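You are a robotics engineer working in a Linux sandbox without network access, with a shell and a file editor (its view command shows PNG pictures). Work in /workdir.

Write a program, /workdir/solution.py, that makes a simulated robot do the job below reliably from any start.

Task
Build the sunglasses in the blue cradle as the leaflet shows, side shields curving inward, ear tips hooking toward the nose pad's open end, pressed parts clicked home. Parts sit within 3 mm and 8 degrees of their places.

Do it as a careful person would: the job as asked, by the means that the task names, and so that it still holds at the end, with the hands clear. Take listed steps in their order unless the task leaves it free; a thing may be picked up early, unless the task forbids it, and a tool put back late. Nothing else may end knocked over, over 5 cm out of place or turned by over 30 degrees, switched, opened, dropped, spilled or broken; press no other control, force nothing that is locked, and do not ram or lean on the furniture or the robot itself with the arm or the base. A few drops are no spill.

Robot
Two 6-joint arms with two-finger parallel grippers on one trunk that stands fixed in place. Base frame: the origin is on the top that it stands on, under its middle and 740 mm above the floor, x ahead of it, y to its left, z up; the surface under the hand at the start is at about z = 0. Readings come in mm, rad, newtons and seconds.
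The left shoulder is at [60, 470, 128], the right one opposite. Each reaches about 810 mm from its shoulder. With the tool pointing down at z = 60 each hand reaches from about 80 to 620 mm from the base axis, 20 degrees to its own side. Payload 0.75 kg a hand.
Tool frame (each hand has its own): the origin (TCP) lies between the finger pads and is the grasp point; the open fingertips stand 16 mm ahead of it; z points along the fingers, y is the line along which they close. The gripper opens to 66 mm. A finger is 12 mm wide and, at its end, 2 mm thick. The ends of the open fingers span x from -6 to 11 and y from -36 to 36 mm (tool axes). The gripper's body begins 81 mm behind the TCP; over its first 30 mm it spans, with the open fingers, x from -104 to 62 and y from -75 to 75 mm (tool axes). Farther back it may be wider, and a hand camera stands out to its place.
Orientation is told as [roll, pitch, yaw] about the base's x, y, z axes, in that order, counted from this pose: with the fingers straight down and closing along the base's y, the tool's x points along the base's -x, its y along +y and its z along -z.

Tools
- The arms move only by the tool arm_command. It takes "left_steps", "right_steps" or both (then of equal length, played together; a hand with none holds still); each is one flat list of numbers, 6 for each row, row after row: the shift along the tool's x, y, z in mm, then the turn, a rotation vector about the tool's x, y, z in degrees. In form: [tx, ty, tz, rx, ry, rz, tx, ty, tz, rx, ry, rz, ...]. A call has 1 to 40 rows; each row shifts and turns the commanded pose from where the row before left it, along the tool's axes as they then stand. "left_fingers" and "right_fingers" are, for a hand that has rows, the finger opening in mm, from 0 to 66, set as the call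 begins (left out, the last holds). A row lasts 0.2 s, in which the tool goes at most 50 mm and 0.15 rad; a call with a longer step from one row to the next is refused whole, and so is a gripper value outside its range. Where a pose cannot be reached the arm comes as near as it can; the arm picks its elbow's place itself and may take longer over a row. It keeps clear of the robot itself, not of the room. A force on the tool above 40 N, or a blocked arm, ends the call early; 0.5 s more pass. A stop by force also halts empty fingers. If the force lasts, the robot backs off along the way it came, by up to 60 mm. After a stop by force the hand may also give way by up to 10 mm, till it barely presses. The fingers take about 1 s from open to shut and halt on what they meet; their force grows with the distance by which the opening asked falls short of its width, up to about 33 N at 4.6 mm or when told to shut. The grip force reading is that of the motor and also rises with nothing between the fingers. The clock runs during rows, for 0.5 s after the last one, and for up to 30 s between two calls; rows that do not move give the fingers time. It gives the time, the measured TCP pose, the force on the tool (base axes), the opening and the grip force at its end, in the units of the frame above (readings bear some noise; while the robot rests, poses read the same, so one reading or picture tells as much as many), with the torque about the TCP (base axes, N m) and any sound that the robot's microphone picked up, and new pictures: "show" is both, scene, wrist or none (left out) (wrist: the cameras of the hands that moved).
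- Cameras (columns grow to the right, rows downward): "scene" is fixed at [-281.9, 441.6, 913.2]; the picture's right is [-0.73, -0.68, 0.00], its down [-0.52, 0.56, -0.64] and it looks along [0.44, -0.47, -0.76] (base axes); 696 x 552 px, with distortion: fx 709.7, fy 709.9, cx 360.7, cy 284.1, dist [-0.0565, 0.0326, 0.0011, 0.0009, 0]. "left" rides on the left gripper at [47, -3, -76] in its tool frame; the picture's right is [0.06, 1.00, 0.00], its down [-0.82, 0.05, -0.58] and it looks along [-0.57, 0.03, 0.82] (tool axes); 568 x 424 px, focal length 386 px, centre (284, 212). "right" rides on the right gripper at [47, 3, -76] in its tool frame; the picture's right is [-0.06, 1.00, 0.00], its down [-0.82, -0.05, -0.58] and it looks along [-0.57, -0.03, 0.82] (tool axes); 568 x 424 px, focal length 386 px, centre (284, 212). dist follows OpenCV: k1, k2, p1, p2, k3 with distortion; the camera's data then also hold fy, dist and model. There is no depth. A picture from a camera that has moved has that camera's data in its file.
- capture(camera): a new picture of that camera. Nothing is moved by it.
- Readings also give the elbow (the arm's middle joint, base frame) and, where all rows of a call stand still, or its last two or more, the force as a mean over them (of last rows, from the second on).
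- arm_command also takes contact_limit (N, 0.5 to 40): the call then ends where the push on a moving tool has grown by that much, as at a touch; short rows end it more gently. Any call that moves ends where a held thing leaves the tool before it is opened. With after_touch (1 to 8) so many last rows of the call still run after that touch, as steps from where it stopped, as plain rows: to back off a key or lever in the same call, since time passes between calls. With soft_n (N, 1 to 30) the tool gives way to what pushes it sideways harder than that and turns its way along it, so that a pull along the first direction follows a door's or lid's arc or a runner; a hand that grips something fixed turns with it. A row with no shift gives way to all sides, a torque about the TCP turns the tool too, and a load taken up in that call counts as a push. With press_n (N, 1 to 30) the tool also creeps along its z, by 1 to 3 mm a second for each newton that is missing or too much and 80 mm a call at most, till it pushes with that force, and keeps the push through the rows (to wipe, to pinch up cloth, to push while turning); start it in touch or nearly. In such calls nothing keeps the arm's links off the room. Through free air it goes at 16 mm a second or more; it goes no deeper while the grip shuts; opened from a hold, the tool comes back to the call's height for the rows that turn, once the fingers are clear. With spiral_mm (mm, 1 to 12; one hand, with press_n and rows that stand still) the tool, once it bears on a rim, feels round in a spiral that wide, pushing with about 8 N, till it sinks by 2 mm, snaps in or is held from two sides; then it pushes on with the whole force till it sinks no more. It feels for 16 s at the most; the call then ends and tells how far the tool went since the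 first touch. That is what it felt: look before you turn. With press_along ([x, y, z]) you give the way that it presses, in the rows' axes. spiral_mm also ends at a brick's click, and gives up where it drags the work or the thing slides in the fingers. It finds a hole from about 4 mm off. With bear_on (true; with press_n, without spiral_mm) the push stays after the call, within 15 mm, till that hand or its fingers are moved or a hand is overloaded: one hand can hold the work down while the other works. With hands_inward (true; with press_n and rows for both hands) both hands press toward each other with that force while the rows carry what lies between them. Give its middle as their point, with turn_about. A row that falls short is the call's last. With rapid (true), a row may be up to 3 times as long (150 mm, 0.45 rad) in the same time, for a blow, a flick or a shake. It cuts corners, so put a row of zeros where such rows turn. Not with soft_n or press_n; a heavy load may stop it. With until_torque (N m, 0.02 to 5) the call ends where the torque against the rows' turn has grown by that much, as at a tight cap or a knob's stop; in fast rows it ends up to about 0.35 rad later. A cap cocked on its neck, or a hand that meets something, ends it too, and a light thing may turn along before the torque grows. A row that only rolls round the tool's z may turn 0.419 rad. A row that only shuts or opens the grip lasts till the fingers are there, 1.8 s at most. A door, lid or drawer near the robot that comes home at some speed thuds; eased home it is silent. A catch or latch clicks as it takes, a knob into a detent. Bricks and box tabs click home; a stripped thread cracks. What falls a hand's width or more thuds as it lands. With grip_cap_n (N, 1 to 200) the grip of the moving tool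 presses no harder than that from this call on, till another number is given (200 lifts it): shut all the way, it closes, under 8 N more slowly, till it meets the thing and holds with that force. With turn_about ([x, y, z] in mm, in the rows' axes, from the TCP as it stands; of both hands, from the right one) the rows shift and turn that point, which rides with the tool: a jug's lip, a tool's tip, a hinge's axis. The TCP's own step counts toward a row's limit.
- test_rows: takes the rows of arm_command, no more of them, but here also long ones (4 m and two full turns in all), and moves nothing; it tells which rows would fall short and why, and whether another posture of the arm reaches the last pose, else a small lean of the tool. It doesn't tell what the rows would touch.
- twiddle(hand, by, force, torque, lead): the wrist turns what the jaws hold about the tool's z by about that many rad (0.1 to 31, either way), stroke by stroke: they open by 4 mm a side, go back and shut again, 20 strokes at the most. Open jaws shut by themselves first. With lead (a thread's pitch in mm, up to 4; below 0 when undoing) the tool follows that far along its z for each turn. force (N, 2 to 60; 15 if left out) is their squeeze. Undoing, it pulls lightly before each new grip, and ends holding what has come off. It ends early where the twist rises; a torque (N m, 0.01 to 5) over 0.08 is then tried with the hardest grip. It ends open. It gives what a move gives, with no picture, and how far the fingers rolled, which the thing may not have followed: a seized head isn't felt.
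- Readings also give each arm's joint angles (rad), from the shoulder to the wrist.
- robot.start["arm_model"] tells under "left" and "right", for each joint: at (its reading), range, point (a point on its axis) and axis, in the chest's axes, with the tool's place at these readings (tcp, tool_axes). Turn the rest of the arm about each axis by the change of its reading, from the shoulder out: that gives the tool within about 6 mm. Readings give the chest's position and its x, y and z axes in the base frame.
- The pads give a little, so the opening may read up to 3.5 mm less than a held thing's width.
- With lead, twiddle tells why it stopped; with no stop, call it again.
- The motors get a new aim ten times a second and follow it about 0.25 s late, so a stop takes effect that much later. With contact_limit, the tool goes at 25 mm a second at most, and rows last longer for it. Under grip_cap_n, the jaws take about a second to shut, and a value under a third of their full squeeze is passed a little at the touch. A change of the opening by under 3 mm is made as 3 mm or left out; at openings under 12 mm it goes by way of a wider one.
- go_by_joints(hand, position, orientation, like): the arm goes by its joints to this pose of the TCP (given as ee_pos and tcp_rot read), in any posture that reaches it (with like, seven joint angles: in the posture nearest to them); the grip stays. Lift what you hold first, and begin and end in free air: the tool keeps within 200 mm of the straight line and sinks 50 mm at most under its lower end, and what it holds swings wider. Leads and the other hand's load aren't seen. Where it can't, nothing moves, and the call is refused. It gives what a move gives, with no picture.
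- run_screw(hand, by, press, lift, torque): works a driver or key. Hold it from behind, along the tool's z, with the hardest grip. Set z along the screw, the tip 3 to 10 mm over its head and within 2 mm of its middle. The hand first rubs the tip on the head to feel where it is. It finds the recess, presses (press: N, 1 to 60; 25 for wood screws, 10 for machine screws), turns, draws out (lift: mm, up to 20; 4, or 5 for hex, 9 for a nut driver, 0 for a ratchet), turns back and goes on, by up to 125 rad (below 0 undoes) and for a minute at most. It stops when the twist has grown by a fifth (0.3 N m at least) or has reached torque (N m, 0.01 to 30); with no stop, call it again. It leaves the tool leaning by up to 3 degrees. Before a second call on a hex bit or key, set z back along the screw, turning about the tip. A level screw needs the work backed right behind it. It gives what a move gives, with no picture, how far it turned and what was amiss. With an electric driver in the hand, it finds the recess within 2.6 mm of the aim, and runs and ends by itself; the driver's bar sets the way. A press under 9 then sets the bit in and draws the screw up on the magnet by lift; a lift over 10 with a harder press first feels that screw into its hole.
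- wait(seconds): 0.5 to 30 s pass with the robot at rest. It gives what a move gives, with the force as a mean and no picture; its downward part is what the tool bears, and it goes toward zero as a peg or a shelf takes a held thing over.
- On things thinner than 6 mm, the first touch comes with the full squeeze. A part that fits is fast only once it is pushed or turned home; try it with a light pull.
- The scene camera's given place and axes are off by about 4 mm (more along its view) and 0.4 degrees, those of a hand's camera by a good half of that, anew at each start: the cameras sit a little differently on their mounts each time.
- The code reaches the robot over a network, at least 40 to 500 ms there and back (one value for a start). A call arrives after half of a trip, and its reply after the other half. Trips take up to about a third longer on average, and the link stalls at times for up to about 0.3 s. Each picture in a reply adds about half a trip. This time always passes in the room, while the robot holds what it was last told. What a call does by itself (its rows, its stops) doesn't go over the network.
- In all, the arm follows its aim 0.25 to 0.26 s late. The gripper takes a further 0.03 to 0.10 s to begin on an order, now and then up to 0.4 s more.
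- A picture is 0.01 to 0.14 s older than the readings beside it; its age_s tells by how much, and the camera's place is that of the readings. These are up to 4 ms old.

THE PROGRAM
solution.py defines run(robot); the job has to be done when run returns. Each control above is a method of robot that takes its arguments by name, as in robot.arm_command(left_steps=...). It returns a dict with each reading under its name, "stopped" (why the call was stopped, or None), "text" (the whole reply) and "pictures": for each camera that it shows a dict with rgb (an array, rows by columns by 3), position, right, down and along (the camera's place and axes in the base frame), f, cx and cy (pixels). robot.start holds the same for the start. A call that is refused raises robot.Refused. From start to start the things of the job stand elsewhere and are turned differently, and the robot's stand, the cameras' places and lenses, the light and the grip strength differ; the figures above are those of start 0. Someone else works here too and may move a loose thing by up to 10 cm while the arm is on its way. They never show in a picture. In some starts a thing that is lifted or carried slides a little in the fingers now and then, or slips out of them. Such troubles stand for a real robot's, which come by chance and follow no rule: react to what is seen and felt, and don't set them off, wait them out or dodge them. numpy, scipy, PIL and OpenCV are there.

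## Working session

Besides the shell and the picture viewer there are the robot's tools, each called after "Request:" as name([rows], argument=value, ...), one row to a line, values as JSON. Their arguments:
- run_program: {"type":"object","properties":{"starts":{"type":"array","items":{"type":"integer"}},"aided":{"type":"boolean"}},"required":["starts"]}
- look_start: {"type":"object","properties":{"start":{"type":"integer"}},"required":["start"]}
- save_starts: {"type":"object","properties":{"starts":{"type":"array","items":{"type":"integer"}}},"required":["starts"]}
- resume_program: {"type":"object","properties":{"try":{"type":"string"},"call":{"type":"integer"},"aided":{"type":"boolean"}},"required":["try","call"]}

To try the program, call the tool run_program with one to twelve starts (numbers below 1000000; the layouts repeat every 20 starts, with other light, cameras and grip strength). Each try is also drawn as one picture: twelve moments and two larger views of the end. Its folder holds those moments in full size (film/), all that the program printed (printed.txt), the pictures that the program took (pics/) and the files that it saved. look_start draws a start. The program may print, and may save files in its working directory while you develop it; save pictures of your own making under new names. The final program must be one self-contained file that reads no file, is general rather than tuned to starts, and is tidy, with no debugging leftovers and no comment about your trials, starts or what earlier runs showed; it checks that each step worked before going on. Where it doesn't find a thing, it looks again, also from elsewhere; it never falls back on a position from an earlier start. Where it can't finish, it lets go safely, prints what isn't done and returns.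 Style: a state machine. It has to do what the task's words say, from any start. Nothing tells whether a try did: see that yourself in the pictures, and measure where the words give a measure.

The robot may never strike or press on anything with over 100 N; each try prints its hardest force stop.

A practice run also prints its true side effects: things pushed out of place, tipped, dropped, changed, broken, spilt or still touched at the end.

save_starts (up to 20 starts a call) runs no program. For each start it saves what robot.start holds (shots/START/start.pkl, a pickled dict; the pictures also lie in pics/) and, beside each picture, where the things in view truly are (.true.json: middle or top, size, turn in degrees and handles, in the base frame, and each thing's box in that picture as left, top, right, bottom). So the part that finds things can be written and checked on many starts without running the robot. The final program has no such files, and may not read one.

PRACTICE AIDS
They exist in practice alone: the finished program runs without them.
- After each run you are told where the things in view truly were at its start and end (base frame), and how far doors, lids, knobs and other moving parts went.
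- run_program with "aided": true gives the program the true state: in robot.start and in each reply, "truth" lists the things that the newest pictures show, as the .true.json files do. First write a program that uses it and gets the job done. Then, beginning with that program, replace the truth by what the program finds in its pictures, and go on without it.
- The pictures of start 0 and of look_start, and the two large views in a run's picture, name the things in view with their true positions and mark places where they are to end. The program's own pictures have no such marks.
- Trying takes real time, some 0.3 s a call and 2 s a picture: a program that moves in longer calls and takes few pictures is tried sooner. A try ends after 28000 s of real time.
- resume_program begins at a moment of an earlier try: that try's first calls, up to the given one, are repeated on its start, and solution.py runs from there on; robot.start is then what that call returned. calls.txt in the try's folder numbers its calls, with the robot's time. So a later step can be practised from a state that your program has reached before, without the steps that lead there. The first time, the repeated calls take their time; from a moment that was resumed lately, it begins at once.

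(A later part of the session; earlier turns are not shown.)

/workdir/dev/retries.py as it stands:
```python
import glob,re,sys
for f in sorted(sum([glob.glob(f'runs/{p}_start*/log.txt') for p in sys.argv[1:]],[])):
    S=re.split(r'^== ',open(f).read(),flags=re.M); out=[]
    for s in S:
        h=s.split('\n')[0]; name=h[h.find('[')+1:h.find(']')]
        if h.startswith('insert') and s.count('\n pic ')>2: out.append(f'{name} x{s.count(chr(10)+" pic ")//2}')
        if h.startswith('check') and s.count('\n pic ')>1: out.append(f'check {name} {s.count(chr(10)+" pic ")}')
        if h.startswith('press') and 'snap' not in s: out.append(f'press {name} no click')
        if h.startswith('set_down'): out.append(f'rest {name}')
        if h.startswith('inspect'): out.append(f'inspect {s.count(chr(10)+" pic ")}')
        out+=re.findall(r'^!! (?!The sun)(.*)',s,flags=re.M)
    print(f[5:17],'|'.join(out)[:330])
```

Request:
run_program(starts=[272,273,274,275,276,277,278,279,280,281,282,283])

```text
start 272: the program ran to its end; ended at 803 s after 675 calls; force stops 0; side effects: none; picture: runs/055_start272/film.png
truly, at the start (base frame, mm): black side shield middle [122.0, 146.0, 20.0], turned -78.0 degrees; black side shield middle [171.0, -266.0, 20.0], turned -6.0 degrees; brown lens middle [120.0, 100.0, 23.0], turned -90.0 degrees; red temple arm middle [230.0, -163.0, 59.0], turned -90.0 degrees; yellow ear tip middle [222.0, 175.0, 39.0], turned -90.0 degrees; brown lens middle [120.0, -160.0, 23.0], turned -90.0 degrees; blue temple arm middle [230.0, 107.0, 59.0], turned -90.0 degrees; green ear tip middle [222.0, -235.0, 39.0], turned -90.0 degrees; orange nose pad middle [178.0, 113.0, 14.0], turned -11.0 degrees
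truly, at the end (base frame, mm): black side shield middle [199.0, 33.0, 41.0], turned 90.0 degrees; black side shield middle [200.0, -93.0, 41.0], turned -89.0 degrees; brown lens middle [195.0, 4.0, 23.0], turned -89.0 degrees; red temple arm middle [199.0, 36.0, 71.0], turned -90.0 degrees; yellow ear tip middle [191.0, 36.0, 130.0], turned -90.0 degrees; brown lens middle [195.0, -64.0, 23.0], turned -90.0 degrees; blue temple arm middle [200.0, -96.0, 71.0], turned -88.0 degrees; green ear tip middle [191.0, -96.0, 130.0], turned -91.0 degrees; orange nose pad middle [194.0, -30.0, 30.0], turned -89.0 degrees; white frame front middle [195.0, -30.0, 24.0], turned -90.0 degrees; sunglasses board middle [175.0, -30.0, 17.0], turned -90.0 degrees
The sunglasses are built.

start 273: the program ran to its end; ended at 1006 s after 677 calls; force stops 0; side effects: none; picture: runs/055_start273/film.png
truly, at the start (base frame, mm): black side shield middle [103.0, 187.0, 20.0], turned -10.0 degrees; black side shield middle [264.0, -10.0, 20.0], turned 119.0 degrees; brown lens middle [120.0, 100.0, 23.0], turned -90.0 degrees; red temple arm middle [230.0, -163.0, 59.0], turned -90.0 degrees; yellow ear tip middle [222.0, 175.0, 39.0], turned -90.0 degrees; brown lens middle [120.0, -160.0, 23.0], turned -90.0 degrees; blue temple arm middle [230.0, 107.0, 59.0], turned -90.0 degrees; green ear tip middle [222.0, -235.0, 39.0], turned -90.0 degrees; orange nose pad middle [266.0, 196.0, 14.0], turned -9.0 degrees; sunglasses leaflet middle [459.0, -141.0, 133.0], turned -84.0 degrees
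truly, at the end (base frame, mm): black side shield middle [199.0, 34.0, 41.0], turned 90.0 degrees; black side shield middle [198.0, -92.0, 41.0], turned -91.0 degrees; brown lens middle [195.0, 5.0, 23.0], turned -90.0 degrees; red temple arm middle [200.0, 37.0, 71.0], turned -90.0 degrees; yellow ear tip middle [191.0, 37.0, 130.0], turned -89.0 degrees; brown lens middle [195.0, -63.0, 23.0], turned -90.0 degrees; blue temple arm middle [199.0, -96.0, 71.0], turned -91.0 degrees; green ear tip middle [190.0, -96.0, 130.0], turned -91.0 degrees; orange nose pad middle [194.0, -30.0, 30.0], turned -89.0 degrees; sunglasses leaflet middle [459.0, -141.0, 133.0], turned -84.0 degrees; white frame front middle [195.0, -29.0, 24.0], turned -90.0 degrees; sunglasses board middle [175.0, -30.0, 17.0], turned -90.0 degrees
The sunglasses are built.

start 274: the program ran to its end; ended at 884 s after 686 calls; force stops 0; side effects: none; picture: runs/055_start274/film.png
truly, at the start (base frame, mm): black side shield middle [134.0, 221.0, 20.0], turned -37.0 degrees; black side shield middle [147.0, -274.0, 20.0], turned 64.0 degrees; brown lens middle [120.0, 100.0, 23.0], turned -90.0 degrees; red temple arm middle [230.0, -163.0, 59.0], turned -90.0 degrees; yellow ear tip middle [222.0, 175.0, 39.0], turned -90.0 degrees; brown lens middle [120.0, -160.0, 23.0], turned -90.0 degrees; blue temple arm middle [230.0, 107.0, 59.0], turned -90.0 degrees; green ear tip middle [222.0, -235.0, 39.0], turned -90.0 degrees; orange nose pad middle [235.0, -126.0, 14.0], turned 93.0 degrees; sunglasses leaflet middle [513.0, 7.0, 133.0], turned -84.0 degrees
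truly, at the end (base frame, mm): black side shield middle [198.0, 31.0, 41.0], turned 89.0 degrees; black side shield middle [200.0, -94.0, 41.0], turned -88.0 degrees; brown lens middle [195.0, 3.0, 23.0], turned -89.0 degrees; red temple arm middle [198.0, 35.0, 71.0], turned -90.0 degrees; yellow ear tip middle [190.0, 35.0, 130.0], turned -89.0 degrees; brown lens middle [196.0, -65.0, 23.0], turned -89.0 degrees; blue temple arm middle [200.0, -97.0, 71.0], turned -88.0 degrees; green ear tip middle [192.0, -97.0, 130.0], turned -90.0 degrees; orange nose pad middle [194.0, -31.0, 30.0], turned -89.0 degrees; white frame front middle [195.0, -31.0, 24.0], turned -89.0 degrees; sunglasses board middle [175.0, -31.0, 17.0], turned -90.0 degrees
yellow ear tip: it is not where it was
The sunglasses are built.

start 275: the program ran to its end; ended at 804 s after 651 calls; force stops 0; side effects: none; picture: runs/055_start275/film.png
truly, at the start (base frame, mm): black side shield middle [96.0, 174.0, 20.0], turned 14.0 degrees; black side shield middle [68.0, -269.0, 18.0], turned -45.0 degrees; brown lens middle [120.0, 100.0, 23.0], turned -90.0 degrees; red temple arm middle [230.0, -163.0, 59.0], turned -90.0 degrees; yellow ear tip middle [222.0, 175.0, 39.0], turned -90.0 degrees; brown lens middle [120.0, -160.0, 23.0], turned -90.0 degrees; blue temple arm middle [230.0, 107.0, 59.0], turned -90.0 degrees; green ear tip middle [222.0, -235.0, 39.0], turned -90.0 degrees; orange nose pad middle [273.0, -139.0, 14.0], turned -140.0 degrees; sunglasses leaflet middle [476.0, -81.0, 133.0], turned -84.0 degrees; white frame front middle [195.0, -30.0, 24.0], turned -90.0 degrees; sunglasses board middle [175.0, -30.0, 17.0], turned -90.0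 degrees
truly, at the end (base frame, mm): black side shield middle [198.0, 33.0, 41.0], turned 91.0 degrees; black side shield middle [200.0, -93.0, 41.0], turned -90.0 degrees; brown lens middle [195.0, 4.0, 23.0], turned -89.0 degrees; red temple arm middle [198.0, 36.0, 71.0], turned -88.0 degrees; yellow ear tip middle [190.0, 36.0, 130.0], turned -90.0 degrees; brown lens middle [195.0, -64.0, 23.0], turned -89.0 degrees; blue temple arm middle [200.0, -96.0, 71.0], turned -91.0 degrees; green ear tip middle [192.0, -96.0, 130.0], turned -90.0 degrees; orange nose pad middle [194.0, -30.0, 30.0], turned -90.0 degrees; sunglasses leaflet middle [476.0, -81.0, 133.0], turned -84.0 degrees; white frame front middle [195.0, -30.0, 24.0], turned -89.0 degrees; sunglasses board middle [175.0, -30.0, 17.0], turned -90.0 degrees
The sunglasses are built.

start 276: the program ran to its end; ended at 1079 s after 746 calls; force stops 0; side effects: none; picture: runs/055_start276/film.png
truly, at the start (base frame, mm): black side shield middle [299.0, -66.0, 9.0], turned -171.0 degrees; black side shield middle [158.0, -273.0, 20.0], turned -48.0 degrees; brown lens middle [120.0, 100.0, 23.0], turned -90.0 degrees; red temple arm middle [230.0, -163.0, 59.0], turned -90.0 degrees; yellow ear tip middle [222.0, 175.0, 39.0], turned -90.0 degrees; brown lens middle [120.0, -160.0, 23.0], turned -90.0 degrees; blue temple arm middle [230.0, 107.0, 59.0], turned -90.0 degrees; green ear tip middle [222.0, -235.0, 39.0], turned -90.0 degrees; orange nose pad middle [135.0, 46.0, 14.0], turned -52.0 degrees; white frame front middle [195.0, -30.0, 24.0], turned -90.0 degrees; sunglasses leaflet middle [507.0, -44.0, 133.0], turned -98.0 degrees; sunglasses board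 middle [175.0, -30.0, 17.0], turned -90.0 degrees
truly, at the end (base frame, mm): black side shield middle [199.0, 34.0, 41.0], turned 89.0 degrees; black side shield middle [198.0, -92.0, 41.0], turned -90.0 degrees; brown lens middle [195.0, 5.0, 23.0], turned -91.0 degrees; red temple arm middle [199.0, 37.0, 71.0], turned -91.0 degrees; yellow ear tip middle [191.0, 37.0, 130.0], turned -90.0 degrees; brown lens middle [194.0, -63.0, 23.0], turned -88.0 degrees; blue temple arm middle [198.0, -95.0, 71.0], turned -90.0 degrees; green ear tip middle [190.0, -95.0, 130.0], turned -91.0 degrees; orange nose pad middle [193.0, -29.0, 30.0], turned -89.0 degrees; white frame front middle [195.0, -29.0, 24.0], turned -90.0 degrees; sunglasses board middle [174.0, -30.0, 17.0], turned -90.0 degrees
The sunglasses are built.

start 277: the program ran to its end; ended at 1257 s after 767 calls; force stops 0; side effects: none; picture: runs/055_start277/film.png
truly, at the start (base frame, mm): black side shield middle [241.0, 291.0, 9.0], turned -82.0 degrees; black side shield middle [272.0, 106.0, 20.0], turned -129.0 degrees; brown lens middle [120.0, 150.0, 23.0], turned -90.0 degrees; red temple arm middle [230.0, -113.0, 59.0], turned -90.0 degrees; yellow ear tip middle [222.0, 225.0, 39.0], turned -90.0 degrees; brown lens middle [120.0, -110.0, 23.0], turned -90.0 degrees; blue temple arm middle [230.0, 157.0, 59.0], turned -90.0 degrees; green ear tip middle [222.0, -185.0, 39.0], turned -90.0 degrees; orange nose pad middle [221.0, 189.0, 14.0], turned -95.0 degrees; sunglasses leaflet middle [452.0, 67.0, 133.0], turned -78.0 degrees
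truly, at the end (base frame, mm): black side shield middle [197.0, 82.0, 41.0], turned 91.0 degrees; black side shield middle [200.0, -43.0, 41.0], turned -89.0 degrees; brown lens middle [194.0, 54.0, 23.0], turned -89.0 degrees; red temple arm middle [198.0, 86.0, 71.0], turned -89.0 degrees; yellow ear tip middle [189.0, 86.0, 130.0], turned -88.0 degrees; brown lens middle [195.0, -14.0, 23.0], turned -89.0 degrees; blue temple arm middle [200.0, -47.0, 71.0], turned -89.0 degrees; green ear tip middle [191.0, -47.0, 130.0], turned -89.0 degrees; orange nose pad middle [193.0, 20.0, 30.0], turned -90.0 degrees; sunglasses leaflet middle [452.0, 67.0, 133.0], turned -78.0 degrees; white frame front middle [195.0, 20.0, 24.0], turned -89.0 degrees; sunglasses board middle [175.0, 20.0, 17.0], turned -90.0 degrees
left shield: it is not where it was
The sunglasses are built.

start 278: the program ran to its end; ended at 954 s after 673 calls; force stops 0; side effects: none; picture: runs/055_start278/film.png
truly, at the start (base frame, mm): black side shield middle [166.0, 247.0, 20.0], turned -153.0 degrees; black side shield middle [92.0, -239.0, 18.0], turned 162.0 degrees; brown lens middle [120.0, 150.0, 23.0], turned -90.0 degrees; red temple arm middle [230.0, -113.0, 59.0], turned -90.0 degrees; yellow ear tip middle [222.0, 225.0, 39.0], turned -90.0 degrees; brown lens middle [120.0, -110.0, 23.0], turned -90.0 degrees; blue temple arm middle [230.0, 157.0, 59.0], turned -90.0 degrees; green ear tip middle [222.0, -185.0, 39.0], turned -90.0 degrees; orange nose pad middle [277.0, 166.0, 14.0], turned -113.0 degrees; sunglasses leaflet middle [517.0, 24.0, 133.0], turned -106.0 degrees; white frame front middle [195.0, 20.0, 24.0], turned -90.0 degrees
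truly, at the end (base frame, mm): black side shield middle [198.0, 84.0, 41.0], turned 91.0 degrees; black side shield middle [200.0, -42.0, 41.0], turned -89.0 degrees; brown lens middle [195.0, 55.0, 23.0], turned -90.0 degrees; red temple arm middle [198.0, 87.0, 71.0], turned -89.0 degrees; yellow ear tip middle [190.0, 87.0, 130.0], turned -89.0 degrees; brown lens middle [195.0, -13.0, 23.0], turned -92.0 degrees; blue temple arm middle [200.0, -45.0, 71.0], turned -88.0 degrees; green ear tip middle [192.0, -46.0, 130.0], turned -89.0 degrees; orange nose pad middle [194.0, 21.0, 30.0], turned -89.0 degrees; white frame front middle [195.0, 21.0, 24.0], turned -89.0 degrees; sunglasses board middle [175.0, 20.0, 17.0], turned -90.0 degrees
The sunglasses are built.

start 279: the program ran to its end; ended at 1207 s after 858 calls; force stops 0; side effects: none; picture: runs/055_start279/film.png
truly, at the start (base frame, mm): black side shield middle [215.0, 343.0, 9.0], turned -161.0 degrees; black side shield middle [100.0, -9.0, 20.0], turned -112.0 degrees; brown lens middle [120.0, 200.0, 23.0], turned -90.0 degrees; red temple arm middle [230.0, -63.0, 59.0], turned -90.0 degrees; yellow ear tip middle [222.0, 275.0, 39.0], turned -90.0 degrees; brown lens middle [120.0, -60.0, 23.0], turned -90.0 degrees; blue temple arm middle [230.0, 207.0, 59.0], turned -90.0 degrees; green ear tip middle [222.0, -135.0, 39.0], turned -90.0 degrees; orange nose pad middle [106.0, 325.0, 12.0], turned -1.0 degrees
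truly, at the end (base frame, mm): black side shield middle [198.0, 133.0, 41.0], turned 91.0 degrees; black side shield middle [199.0, 8.0, 41.0], turned -90.0 degrees; brown lens middle [194.0, 104.0, 23.0], turned -90.0 degrees; red temple arm middle [198.0, 136.0, 71.0], turned -88.0 degrees; yellow ear tip middle [190.0, 136.0, 130.0], turned -88.0 degrees; brown lens middle [194.0, 36.0, 23.0], turned -89.0 degrees; blue temple arm middle [199.0, 4.0, 71.0], turned -89.0 degrees; green ear tip middle [191.0, 4.0, 130.0], turned -91.0 degrees; orange nose pad middle [193.0, 70.0, 30.0], turned -89.0 degrees; white frame front middle [194.0, 70.0, 24.0], turned -90.0 degrees; sunglasses board middle [174.0, 70.0, 17.0], turned -90.0 degrees; sunglasses leaflet middle [468.0, 34.0, 133.0], turned -102.0 degrees
right shield: there is no way to grip it
The sunglasses are built.

start 280: the program ran to its end; ended at 893 s after 678 calls; force stops 0; side effects: none; picture: runs/055_start280/film.png
truly, at the start (base frame, mm): black side shield middle [132.0, 35.0, 20.0], turned 50.0 degrees; black side shield middle [261.0, 64.0, 20.0], turned 46.0 degrees; brown lens middle [120.0, 100.0, 23.0], turned -90.0 degrees; yellow ear tip middle [222.0, 175.0, 39.0], turned -90.0 degrees; brown lens middle [120.0, -160.0, 23.0], turned -90.0 degrees; blue temple arm middle [230.0, 107.0, 59.0], turned -90.0 degrees; green ear tip middle [222.0, -235.0, 39.0], turned -90.0 degrees; orange nose pad middle [265.0, 193.0, 14.0], turned -91.0 degrees; white frame front middle [195.0, -30.0, 24.0], turned -90.0 degrees; sunglasses board middle [175.0, -30.0, 17.0], turned -90.0 degrees; sunglasses leaflet middle [514.0, -70.0, 133.0], turned -79.0 degrees
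truly, at the end (base frame, mm): black side shield middle [200.0, -92.0, 41.0], turned -91.0 degrees; black side shield middle [198.0, 34.0, 41.0], turned 92.0 degrees; brown lens middle [194.0, 5.0, 23.0], turned -89.0 degrees; red temple arm middle [198.0, 37.0, 71.0], turned -88.0 degrees; yellow ear tip middle [189.0, 37.0, 130.0], turned -88.0 degrees; brown lens middle [195.0, -63.0, 23.0], turned -89.0 degrees; blue temple arm middle [200.0, -95.0, 71.0], turned -89.0 degrees; green ear tip middle [192.0, -95.0, 130.0], turned -89.0 degrees; orange nose pad middle [193.0, -29.0, 30.0], turned -89.0 degrees; white frame front middle [195.0, -29.0, 24.0], turned -89.0 degrees; sunglasses leaflet middle [514.0, -70.0, 133.0], turned -79.0 degrees; sunglasses board middle [175.0, -29.0, 17.0], turned -90.0 degrees
The sunglasses are built.

start 281: the program ran to its end; ended at 884 s after 663 calls; force stops 0; side effects: none; picture: runs/055_start281/film.png
truly, at the start (base frame, mm): black side shield middle [263.0, -40.0, 20.0], turned 22.0 degrees; black side shield middle [103.0, -93.0, 20.0], turned 42.0 degrees; brown lens middle [120.0, 100.0, 23.0], turned -90.0 degrees; red temple arm middle [230.0, -163.0, 59.0], turned -90.0 degrees; yellow ear tip middle [222.0, 175.0, 39.0], turned -90.0 degrees; brown lens middle [120.0, -160.0, 23.0], turned -90.0 degrees; blue temple arm middle [230.0, 107.0, 59.0], turned -90.0 degrees; green ear tip middle [222.0, -235.0, 39.0], turned -90.0 degrees; orange nose pad middle [75.0, 155.0, 14.0], turned -133.0 degrees; sunglasses leaflet middle [474.0, -151.0, 133.0], turned -106.0 degrees
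truly, at the end (base frame, mm): black side shield middle [198.0, 32.0, 41.0], turned 91.0 degrees; black side shield middle [199.0, -93.0, 41.0], turned -89.0 degrees; brown lens middle [194.0, 3.0, 23.0], turned -90.0 degrees; red temple arm middle [197.0, 35.0, 71.0], turned -89.0 degrees; yellow ear tip middle [189.0, 35.0, 130.0], turned -88.0 degrees; brown lens middle [195.0, -65.0, 23.0], turned -89.0 degrees; blue temple arm middle [199.0, -97.0, 71.0], turned -89.0 degrees; green ear tip middle [191.0, -97.0, 130.0], turned -91.0 degrees; orange nose pad middle [193.0, -31.0, 30.0], turned -90.0 degrees; sunglasses leaflet middle [474.0, -151.0, 133.0], turned -106.0 degrees; white frame front middle [194.0, -31.0, 24.0], turned -89.0 degrees; sunglasses board middle [174.0, -30.0, 17.0], turned -90.0 degrees
The sunglasses are built.

start 282: the program ran to its end; ended at 1083 s after 766 calls; force stops 0; side effects: none; picture: runs/055_start282/film.png
truly, at the start (base frame, mm): black side shield middle [90.0, 270.0, 20.0], turned -45.0 degrees; black side shield middle [302.0, -198.0, 7.0], turned -34.0 degrees; brown lens middle [120.0, 200.0, 23.0], turned -90.0 degrees; red temple arm middle [230.0, -63.0, 59.0], turned -90.0 degrees; yellow ear tip middle [222.0, 275.0, 39.0], turned -90.0 degrees; brown lens middle [120.0, -60.0, 23.0], turned -90.0 degrees; blue temple arm middle [230.0, 207.0, 59.0], turned -90.0 degrees; green ear tip middle [222.0, -135.0, 39.0], turned -90.0 degrees; orange nose pad middle [127.0, -159.0, 14.0], turned 20.0 degrees; sunglasses leaflet middle [421.0, 122.0, 133.0], turned -91.0 degrees; white frame front middle [195.0, 70.0, 24.0], turned -90.0 degrees; sunglasses board middle [175.0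, 70.0, 17.0], turned -90.0 degrees
truly, at the end (base frame, mm): black side shield middle [197.0, 133.0, 41.0], turned 91.0 degrees; black side shield middle [198.0, 7.0, 41.0], turned -89.0 degrees; brown lens middle [193.0, 104.0, 23.0], turned -89.0 degrees; red temple arm middle [196.0, 136.0, 71.0], turned -89.0 degrees; yellow ear tip middle [188.0, 136.0, 130.0], turned -89.0 degrees; brown lens middle [194.0, 36.0, 23.0], turned -89.0 degrees; blue temple arm middle [198.0, 4.0, 71.0], turned -88.0 degrees; green ear tip middle [190.0, 4.0, 130.0], turned -89.0 degrees; orange nose pad middle [192.0, 70.0, 30.0], turned -89.0 degrees; sunglasses leaflet middle [421.0, 122.0, 133.0], turned -91.0 degrees; white frame front middle [193.0, 70.0, 24.0], turned -89.0 degrees; sunglasses board middle [173.0, 71.0, 17.0], turned -90.0 degrees
right shield: it is not where it was
The sunglasses are built.

start 283: the program ran to its end; ended at 1007 s after 667 calls; force stops 0; side effects: none; picture: runs/055_start283/film.png
truly, at the start (base frame, mm): black side shield middle [218.0, 212.0, 20.0], turned 101.0 degrees; black side shield middle [197.0, -152.0, 20.0], turned 14.0 degrees; brown lens middle [120.0, 100.0, 23.0], turned -90.0 degrees; red temple arm middle [230.0, -163.0, 59.0], turned -90.0 degrees; yellow ear tip middle [222.0, 175.0, 39.0], turned -90.0 degrees; brown lens middle [120.0, -160.0, 23.0], turned -90.0 degrees; blue temple arm middle [230.0, 107.0, 59.0], turned -90.0 degrees; green ear tip middle [222.0, -235.0, 39.0], turned -90.0 degrees; orange nose pad middle [281.0, 91.0, 12.0], turned 101.0 degrees; sunglasses leaflet middle [476.0, 63.0, 133.0], turned -75.0 degrees
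truly, at the end (base frame, mm): black side shield middle [200.0, 33.0, 41.0], turned 90.0 degrees; black side shield middle [199.0, -93.0, 41.0], turned -90.0 degrees; brown lens middle [195.0, 4.0, 23.0], turned -91.0 degrees; red temple arm middle [199.0, 36.0, 71.0], turned -90.0 degrees; yellow ear tip middle [191.0, 37.0, 130.0], turned -90.0 degrees; brown lens middle [195.0, -64.0, 23.0], turned -92.0 degrees; blue temple arm middle [199.0, -96.0, 71.0], turned -90.0 degrees; green ear tip middle [190.0, -96.0, 130.0], turned -91.0 degrees; orange nose pad middle [194.0, -30.0, 30.0], turned -90.0 degrees; sunglasses leaflet middle [476.0, 63.0, 133.0], turned -75.0 degrees; white frame front middle [195.0, -30.0, 24.0], turned -90.0 degrees; sunglasses board middle [175.0, -30.0, 17.0], turned -90.0 degrees
The sunglasses are built.
```

```bash
cd /workdir && python3 dev/retries.py 055 | cut -c1-250; grep -n -B14 -A40 "!! yellow" runs/055_start274/log.txt | cut -c1-200
```

```text
055_start272 check blue temple 2|check yellow ear tip 2|inspect 1
055_start273 inspect 2
055_start274 yellow ear tip: it is not where it was|inspect 1
055_start275 inspect 1
055_start276 rest left shield|inspect 2
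055_start277 rest left shield|left shield: it is not where it was|inspect 2
055_start278 check yellow ear tip 2|inspect 2
055_start279 rest nose pad|rest left shield|right shield: there is no way to grip it|check right shield 2|inspect 2
055_start280 inspect 1
055_start281 inspect 1
055_start282 rest right shield|right shield: it is not where it was|inspect 2
055_start283 inspect 2
376- grip 35.1 -> 35.0
377- rise 100 n 9 worst [1.9 0.94] gap 35.0
378-== check [right shield] t=660 call=505 cpu=53 wall=02:11:55
379- pic 71 R True [(0, 0.92, 273)] board [196.71 -30.09] 0.1 frame [0.27 -0.11 0.77]
380- track black moved [0.25 0.2 -0.37] [1.01 -0.25 0.67] at [4.34 -65.61 29.57] out 0.93/0.96 filled 0.95
381-== choose [right shield] t=661 call=506 cpu=54 wall=02:11:57
382- travel right to [260. -400. 230.] err [-0.6 -0.2 2.5]
383- plan left pinch [0. 1. 0.] 9 tilt 10>10 cost 4.7 
384-== pick [yellow ear tip] t=665 call=507 cpu=54 wall=02:11:59
385- grip 25 -> 25.1
386- travel left to [233. 175. 118.] err [1.4 -3.3 6.4]
387- lower left 2.3 err [0.39 -0.06] rot [0.41 0.16 -0.05] n 4 F [3.3 -3.3 2.9] gap 25.1
388- pic 72 L True [(0, 0.9, 136)] board [197.31 -30.04] -0.1 frame [0.25 -0.12 0.77]
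389- track yellow NONE moved [0. 0. 0.] [0. 0. 0.] at [37.52 204.64 14.71] out 0.16/0.29 filled 1.00
390:!! yellow ear tip: it is not where it was
391-== recover [yellow ear tip] t=674 call=515 cpu=54 wall=02:12:08
392-== choose [yellow ear tip] t=674 call=515 cpu=54 wall=02:12:08
393-== survey [yellow ear tip] t=674 call=515 cpu=54 wall=02:12:08
394- travel left to [260. 400. 230.] err [0.8 0.6 3.5]
395- grip 66 -> 66.0
396- travel right to [154. -63. 260.] err [0.9 -1.1 6.6]
397- pic 73 R True [(0, 0.97, 566)] board [197.29 -30.16] -0.0 frame [0.19 -0.18 0.76]
398- travel right to [211. -256. 260.] err [-0.4 -1.5 5.4]
399- pic 74 R True [(0, 0.93, 388)] board [197.32 -30.28] -0.0 frame [0.18 -0.22 0.76]
400- travel right to [241. -26. 251.] err [0.1 -0.9 8.5]
401- pic 75 R True [(0, 0.94, 255)] board [197.3 -30.42] -0.0 frame [0.18 -0.22 0.76]
402- travel right to [125. -28. 155.] err [-0.2 0.1 12.9]
403- pic 76 R True [(0, 0.86, 493)] board [197.22 -30.38] -0.0 frame [0.17 -0.25 0.78]
404- travel right to [260. -416. 234.] err [0.2 -0.4 2.6]
405- pic 77 R True [(0, 1.0, 56)] board [197.31 -30.48] -0.0 frame [0.17 -0.24 0.77]
406- grip 66 -> 65.7
407- travel left to [179. 56. 260.] err [-1.4 0.6 8.3]
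408- pic 78 L True [(0, 0.88, 497)] board [197.19 -30.27] -0.0 frame [0.17 -0.27 0.75]
409- travel left to [165. 292. 260.] err [-0.8 -0.5 2.6]
410- pic 79 L True [(0, 0.94, 85)] board [197.34 -30.31] -0.0 frame [0.17 -0.27 0.75]
411- travel left to [250. 112. 251.] err [-0.4 -1.1 7.4]
412- pic 80 L True [(0, 0.9, 168)] board [197.44 -30.31] -0.0 frame [0.17 -0.27 0.75]
413- travel left to [89. 48. 155.] err [-1. -0.9 8.3]
414- pic 81 L True [(0, 0.84, 402)] board [197.49 -30.21] -0.1 frame [0.16 -0.34 0.76]
415- travel left to [271. 452. 234.] err [1.5 -0.5 2.1]
416- pic 82 L False [(0, 0.0, 0)] board [197.49 -30.21] -0.1 frame [0.16 -0.34 0.76]
417- travel left to [260. 400. 230.] err [-0.2 -0.8 2.6]
418- leaflet [515.47 10.03 0. 0. 0. 6. ] {1: 580.0, -1: np.float64(640.0)}
419-== find [yellow ear tip] t=723 call=539 cpu=56 wall=02:12:49
420- sightings yellow [array([230., 181., 29.])]
421- grip 66 -> 65.7
422- travel left to [184. 142. 156.] err [0.4 -2.9 6.5]
423- pic 83 L True [(0, 0.92, 234)] board [197.53 -30.16] -0.1 frame [0.15 -0.35 0.76]
424- travel left to [180. 250. 141.] err [0.8 -0.3 3.7]
425- pic 84 L True [(0, 0.95, 395)] board [197.58 -30.09] -0.1 frame [0.14 -0.37 0.77]
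426- sightings yellow [array([228., 175., 39.])]
427- recognise yellow [9, 15] 2 lead 2.16 (array([224.51, 175.19, 39. ]), 'tilt 0 yaw -1')
428-== choose [yellow ear tip] t=735 call=543 cpu=61 wall=02:13:04
429- travel left to [260. 400. 230.] err [3. -0.5 2.4]
430- plan left pinch [0. 1. 0.] 9 tilt 10>10 cost 5.2 
```

```bash
cd /workdir && grep -n -B45 -A70 "!! right shield" runs/055_start279/log.txt | cut -c1-200
```

```text
392-== choose [left shield] t=746 call=475 cpu=67 wall=02:12:42
393- travel left to [260. 400. 230.] err [2.4 0.4 5.2]
394- plan left pinch [0. 1. 0.] 11.1 tilt 0>0 cost 5.5 
395-== pick [left shield] t=752 call=476 cpu=67 wall=02:12:46
396- grip 27.1 -> 26.9
397- travel left to [175. 236. 85.] err [-0.4 -1.7 2.5]
398- lower left -0.1 err [0.37 -1.22] rot [-0.46 -0.25 0.15] n 0 F [1.8 -1.3 6. ] gap 26.9
399- pic 73 L True [(0, 0.86, 196)] board [193.01 70.74] 0.7 frame [-0.11 0.28 -0.12]
400- track black moved [-0.15 -0.22 -0.51] [-0.24 -0.44 -0.1 ] at [-18.2 167.35 8.41] out 0.97/0.97 filled 1.00
401- lower left 1.8 err [-0.04 -0.19] rot [-0.21 -0.03 -0.12] n 3 F [0.2 -1.9 4.9] gap 26.9
402- pic 74 L True [(0, 0.83, 174)] board [192.92 70.74] 0.7 frame [-0.11 0.34 -0.1 ]
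403- track black moved [0.1 -0.15 -0.65] [0.05 0.06 0. ] at [-18.13 167.3 8.27] out 0.98/0.98 filled 1.00
404- lower left -0.3 err [-0.46 -0.01] rot [-0.12 0.14 -0.34] n 5 F [0.4 -1.6 5.3] gap 26.9
405- grip 0 -> 10.1
406-== lift [left shield] t=772 call=490 cpu=68 wall=02:13:04
407- pic 75 L True [(0, 0.88, 89)] board [192.84 70.69] 0.7 frame [-0.1 0.34 -0.1 ]
408- track black moved [0.23 -0.32 -0.49] [-0.3 -0.6 0.28] at [-17.34 167.73 8.38] out 0.92/0.93 filled 1.00
409- rise 30 n 5 worst [1.32 0.76] gap 10.1
410- pic 76 L True [(0, 0.97, 120)] board [193. 70.8] 0.7 frame [-0.11 0.35 -0.1 ]
411- track black moved [0.1 -0.17 -0.47] [-0.34 -0.02 -0.07] at [-16.97 166.85 40.19] out 0.93/0.96 filled 1.00
412-== carry [left shield] t=780 call=497 cpu=69 wall=02:13:15
413- plan left pinch [0. 1. 0.] 11.1 tilt 1>1 cost 5.4 
414- travel left to [200. 137. 185.] err [1. -2.3 4.2]
415-== insert [left shield] t=787 call=499 cpu=69 wall=02:13:23
416- lower left 2.0 err [0.4 -0.13] rot [-0.3 -0.31 0.1 ] n 2 F [1. -3. 5.2] gap 10.1
417- pic 77 L True [(0, 0.99, 374)] board [193.27 71.08] 0.7 frame [-0.32 0.2 -0.2 ]
418- track black moved [0.15 -0. -0.33] [-0.15 -0.2 -0.01] at [3.13 65.62 139.25] out 0.93/0.95 filled 1.00
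419- track red moved [0.09 -0.11 0.01] [-0.07 0.1 0.09] at [4. 65.83 20.01] out 0.89/1.00 filled 1.00
420- lower left -0.3 err [-0.18 -0.39] rot [0.19 -0.14 -0.07] n 3 F [0.5 -2.5 4.6] gap 10.1
421- pic 78 L True [(0, 1.0, 338)] board [193.42 71.08] 0.8 frame [-0.38 0.19 -0.2 ]
422- track black moved [0.09 -0. -0.2 ] [-0.15 -0.2 -0.04] at [4.12 66.65 125.68] out 0.91/0.94 filled 1.00
423- track red moved [-0.14 -0.13 -0.01] [-0.02 -0.11 0.07] at [3.95 65.86 19.99] out 1.00/1.00 filled 1.00
424- lower left 0.2 err [-1.15 0.05] rot [0.2 -0.05 -0.03] n 3 F [0.6 -1.2 5.5] gap 10.1
425- steps -0.7,-0.5,-2.3/4 -1.1,0.1,-1.3/5 -1.2,0.1,-0.2/6
426- lower left -0.5 err [-1.13 -0.1 ] rot [0.04 0.13 -0.35] n 10 F [0.7 -0.9 4.8] gap 10.1
427- steps -0.0,-1.3,-19.7/4 0.1,-0.0,-18.1/4 0.6,1.2,-14.7/5 0.8,0.3,-12.6/5 0.9,0.6,-9.1/5 1.0,0.4,-6.9/5 0.4,0.8,-5.5/4 -1.2,0.3,-2.3/5 -0.2,-0.6,-0.9/4 -1.1,-0.1,0.5/5
428- lower left 0.2 err [0.06 -0.59] rot [0.11 0.27 -0.28] n 11 F [1.4 -2.6 5.4] gap 10.1
429- grip 35.1 -> 35.0
430- rise 110 n 10 worst [0.99 1.61] gap 35.0
431-== check [left shield] t=832 call=541 cpu=71 wall=02:14:20
432- pic 79 L True [(0, 1.0, 371)] board [194.1 71.31] 0.8 frame [-0.31 0.18 -0.27]
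433- track black moved [-0.14 0.63 -1.12] [0.65 -0.49 0.23] at [3.94 66.76 28.92] out 0.88/0.90 filled 0.98
434-== choose [left shield] t=833 call=542 cpu=72 wall=02:14:22
435- travel left to [260. 400. 230.] err [0.4 -1.1 3.1]
436- plan NONE
437:!! right shield: there is no way to grip it
438-== recover [right shield] t=837 call=543 cpu=80 wall=02:14:34
439-== choose [right shield] t=837 call=543 cpu=80 wall=02:14:34
440-== survey [right shield] t=837 call=543 cpu=80 wall=02:14:34
441- grip 66 -> 66.0
442- travel right to [205. -116. 260.] err [-0.8 0.8 6.6]
443- pic 80 R True [(0, 0.95, 498)] board [193.36 70.9 ] 0.7 frame [-0.23 0.27 -0.25]
444- travel right to [188. -258. 260.] err [0.2 1.9 4.4]
445- pic 81 R True [(0, 1.0, 50)] board [193.28 70.94] 0.7 frame [-0.23 0.29 -0.25]
446- travel right to [259. -155. 251.] err [0.4 0.7 7.4]
447- pic 82 R True [(0, 0.97, 181)] board [193.56 70.94] 0.8 frame [-0.22 0.33 -0.24]
448- travel right to [102. -110. 155.] err [-0.7 2.1 5.3]
449- pic 83 R True [(0, 0.97, 304)] board [193.7 70.99] 0.8 frame [-0.2 0.43 -0.23]
450- travel right to [288. -453. 234.] err [0. 0.5 3.8]
451- pic 84 R False [(0, 0.0, 0)] board [193.7 70.99] 0.8 frame [-0.2 0.43 -0.23]
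452- travel right to [260. -400. 230.] err [1.4 0.3 2.8]
453- grip 66 -> 66.0
454- travel left to [147. 70. 260.] err [2.7 -0.8 10.8]
455- pic 85 L True [(0, 0.92, 592)] board [193.57 70.78] 0.8 frame [-0.17 0.38 -0.26]
456- travel left to [193. 222. 260.] err [-1.4 2.6 4.6]
457- pic 86 L True [(0, 0.93, 372)] board [193.51 70.77] 0.8 frame [-0.17 0.38 -0.26]
458- travel left to [255. -0. 251.] err [-0.6 2.2 10.2]
459- pic 87 L True [(0, 0.98, 282)] board [193.5 70.84] 0.8 frame [-0.19 0.4 -0.25]
460- travel left to [100. 115. 155.] err [1.2 0.2 6.9]
461- pic 88 L True [(0, 0.91, 537)] board [193.48 70.86] 0.8 frame [-0.17 0.41 -0.25]
462- travel left to [250. 434. 234.] err [0.2 0.6 2.1]
463- pic 89 L True [(0, 1.0, 114)] board [193.43 70.83] 0.8 frame [-0.16 0.41 -0.25]
464- leaflet [465.9 40.04 0. 0. 0. -12. ] {1: np.float64(624.0), -1: 580.0}
465-== find [right shield] t=897 call=566 cpu=82 wall=02:15:28
466- sightings black [array([98., -10., 13.]), array([768., -199., 9.]), array([183., 70., 26.]), array([773., 252., 9.]), array([746., -531., 9.])]
467- grip 66 -> 66.0
468- travel right to [205. -48. 165.] err [0.3 1.8 9. ]
469- pic 90 R True [(0, 0.89, 360)] board [193.23 70.76] 0.8 frame [-0.15 0.4 -0.24]
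470- travel right to [146. 60. 124.] err [1.1 2.5 19. ]
471- pic 91 R True [(0, 0.92, 290)] board [193.17 70.81] 0.8 frame [-0.1 0.41 -0.21]
472- sightings black [array([99., -12., 19.]), array([-85., 110., 9.]), array([-98., -83., 9.])]
473- recognise black [9] 2 lead 1.66 (array([99.67, -9.53, 20. ]), 'tilt 0 yaw -21')
474-== choose [right shield] t=914 call=570 cpu=87 wall=02:15:48
475- travel right to [260. -400. 230.] err [1.2 1.2 3.2]
476- plan right pinch [0. 1. 0.] 11.1 tilt 30>30 cost 11.3 
477-== pick [right shield] t=928 call=572 cpu=89 wall=02:16:00
478- grip 27.1 -> 26.9
479- travel right to [101. -14. 95.] err [-0. 1.8 6.2]
480- lower left -0.9 err [-1.22 0.33] rot [0.64 -0. 0.3 ] n 0 F [1.1 2.5 4.4] gap 26.9
481- pic 92 R True [(0, 0.97, 107)] board [192.84 70.87] 0.8 frame [-0.1 0.39 -0.21]
482- track black moved [-0.22 -0.72 0.03] [0.02 0.91 -0.44] at [-95.97 -83.53 8.94] out 1.00/1.00 filled 0.99
483- lower left 3.6 err [0.71 0.09] rot [0.28 0.21 0. ] n 3 F [2.2 1.6 5. ] gap 26.9
484- pic 93 R True [(0, 0.96, 89)] board [192.75 70.87] 0.8 frame [-0.09 0.39 -0.21]
485- track black moved [0.25 -0.2 0.33] [0.02 -0.19 0.28] at [-95.69 -83.73 9.24] out 0.97/0.99 filled 1.00
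486- lower left -0.3 err [-0.42 0.09] rot [0.19 -0.05 -0.22] n 6 F [0.6 1.6 5. ] gap 26.9
487- grip 0 -> 10.1
488-== lift [right shield] t=956 call=587 cpu=90 wall=02:16:25
489- pic 94 R True [(0, 1.0, 47)] board [192.71 70.87] 0.8 frame [-0.09 0.39 -0.21]
490- track black moved [0.48 -0.15 0.51] [0.1 0.57 0.77] at [-95.69 -84.01 9.38] out 0.73/0.78 filled 1.00
491- rise 60 n 7 worst [0.77 1.35] gap 10.1
492- pic 95 R True [(0, 0.96, 91)] board [192.52 71.13] 0.7 frame [-0.09 0.39 -0.2 ]
493- track black moved [0.22 -0.1 0.19] [0.02 0.06 -0.34] at [-95.68 -82.72 69.07] out 0.63/0.67 filled 1.00
494- track black moved [1.35 -0.37 1.03] [0.63 -2.25 -2.07] at [-94.2 -82.86 69.82] out 0.70/0.75 filled 1.00
495-== carry [right shield] t=966 call=596 cpu=91 wall=02:16:40
496- plan right pinch [0. 1. 0.] 11.1 tilt 31>30 cost 6.0 
497- travel right to [199. 6. 184.] err [-2.3 0.3 11.9]
498-== insert [right shield] t=972 call=598 cpu=91 wall=02:16:47
499- lower left 3.4 err [-0.2 0.07] rot [0.47 -0.28 0.06] n 1 F [11.8 23.4 4.2] gap 10.1
500- pic 96 R True [(0, 0.97, 136)] board [192.33 71.36] 0.8 frame [-0.09 0.39 -0.2 ]
501- track black moved [-0.03 0.01 -0.02] [-0.1 0.08 -0.33] at [4.13 -66.13 139.59] out 0.73/0.77 filled 1.00
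502- track blue moved [0.36 -0.38 -0.06] [0.33 0.27 -0.22] at [4.12 -66.1 19.94] out 0.60/0.60 filled 0.95
503- lower left -0.9 err [-0.28 0.23] rot [0.03 -0.14 -0.07] n 5 F [10.6 19.7 3.3] gap 10.1
504- pic 97 R True [(0, 0.89, 159)] board [192.49 71.33] 0.8 frame [-0.09 0.39 -0.2 ]
505- track black moved [-0.11 -0.01 -0.07] [-0.26 0.25 -0.24] at [4.2 -66.89 125.2 ] out 0.70/0.77 filled 1.00
506- track blue moved [-0.04 -0.21 0.01] [0.13 -0.03 -0.21] at [3.98 -66.09 20.01] out 0.95/1.00 filled 0.99
507- lower left -0.2 err [-0.37 0.33] rot [0.08 -0.25 -0.21] n 2 F [9.4 18.4 3.7] gap 10.1
```

```bash
cd /workdir && sed -n 507,530p runs/055_start279/log.txt | cut -c1-260; ls runs/055_start274/o072*; ls runs/055_start279/o09[67]*
```

```text
 lower left -0.2 err [-0.37 0.33] rot [0.08 -0.25 -0.21] n 2 F [9.4 18.4 3.7] gap 10.1
 steps -0.5,-0.0,-2.7/4 -0.4,0.3,0.2/4
 lower left -0.8 err [0.66 0.86] rot [-0.28 -0.01 -0.13] n 11 F [6.7 11.9 2.4] gap 10.1
 steps -0.1,0.7,-20.4/2 -0.3,0.7,-18.9/4 -0.1,1.0,-15.5/4 -0.6,0.1,-14.9/2 -0.5,0.1,-13.5/3 -0.3,0.4,-9.8/3 -0.4,0.0,-9.3/3 -0.3,0.4,-5.9/2 -0.1,-0.2,-4.3/4 0.1,-0.1,-3.5/3 0.7,0.9,0.8/2
 lower left 0.9 err [-0.82 0.38] rot [-0.12 0.46 0.06] n 11 F [1.8 0.6 5.5] gap 10.1
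 grip 35.1 -> 35.0
 rise 110 n 11 worst [2.21 1.82] gap 35.0
== check [right shield] t=1018 call=642 cpu=92 wall=02:17:51
 pic 98 R True [(0, 0.99, 152)] board [191.46 71.53] 0.9 frame [-0.09 0.39 -0.2 ]
 track black NONE moved [0. 0. 0.] [0. 0. 0.] at [4. -66. 30.] out 0.00/0.00 filled 0.00
 grip 66 -> 66.0
 travel right to [162. -39. 168.] err [-0. 0.5 9.6]
 pic 99 R True [(0, 0.91, 464)] board [192.56 71.14] 0.9 frame [0.33 0.93 -0.06]
 track black moved [0.54 0.12 -0.54] [-0.14 -0.17 -0.73] at [4.53 -65.91 29.47] out 0.85/0.86 filled 1.00
== choose [right shield] t=1030 call=646 cpu=93 wall=02:18:02
 travel right to [260. -400. 230.] err [0.7 0.8 3.5]
 plan left pinch [0. 1. 0.] 9 tilt 10>10 cost 4.1 
== pick [yellow ear tip] t=1034 call=647 cpu=93 wall=02:18:06
 grip 25 -> 24.7
 travel left to [225. 277. 118.] err [0.6 -1.7 4.8]
 lower left 0.4 err [-0.66 -0.61] rot [-0.53 -0.21 -0.07] n 0 F [0.5 -1.1 4.5] gap 24.7
 pic 100 L True [(0, 0.91, 134)] board [193.17 71. ] 0.8 frame [0.3 0.94 -0.06]
 track yellow moved [-0.26 0.07 -0.06] [0.1 -0.52 0.34] at [34.45 204.26 14.66] out 0.68/0.68 filled 1.00
 lower left 2.6 err [0.09 0.1 ] rot [-0.56 0.16 -0.5 ] n 5 F [1.6 -1.3 6.3] gap 24.7
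runs/055_start274/o072_1yellow.jpg
runs/055_start279/o096_1black.jpg
runs/055_start279/o096_2blue.jpg
runs/055_start279/o097_1black.jpg
runs/055_start279/o097_2blue.jpg
```

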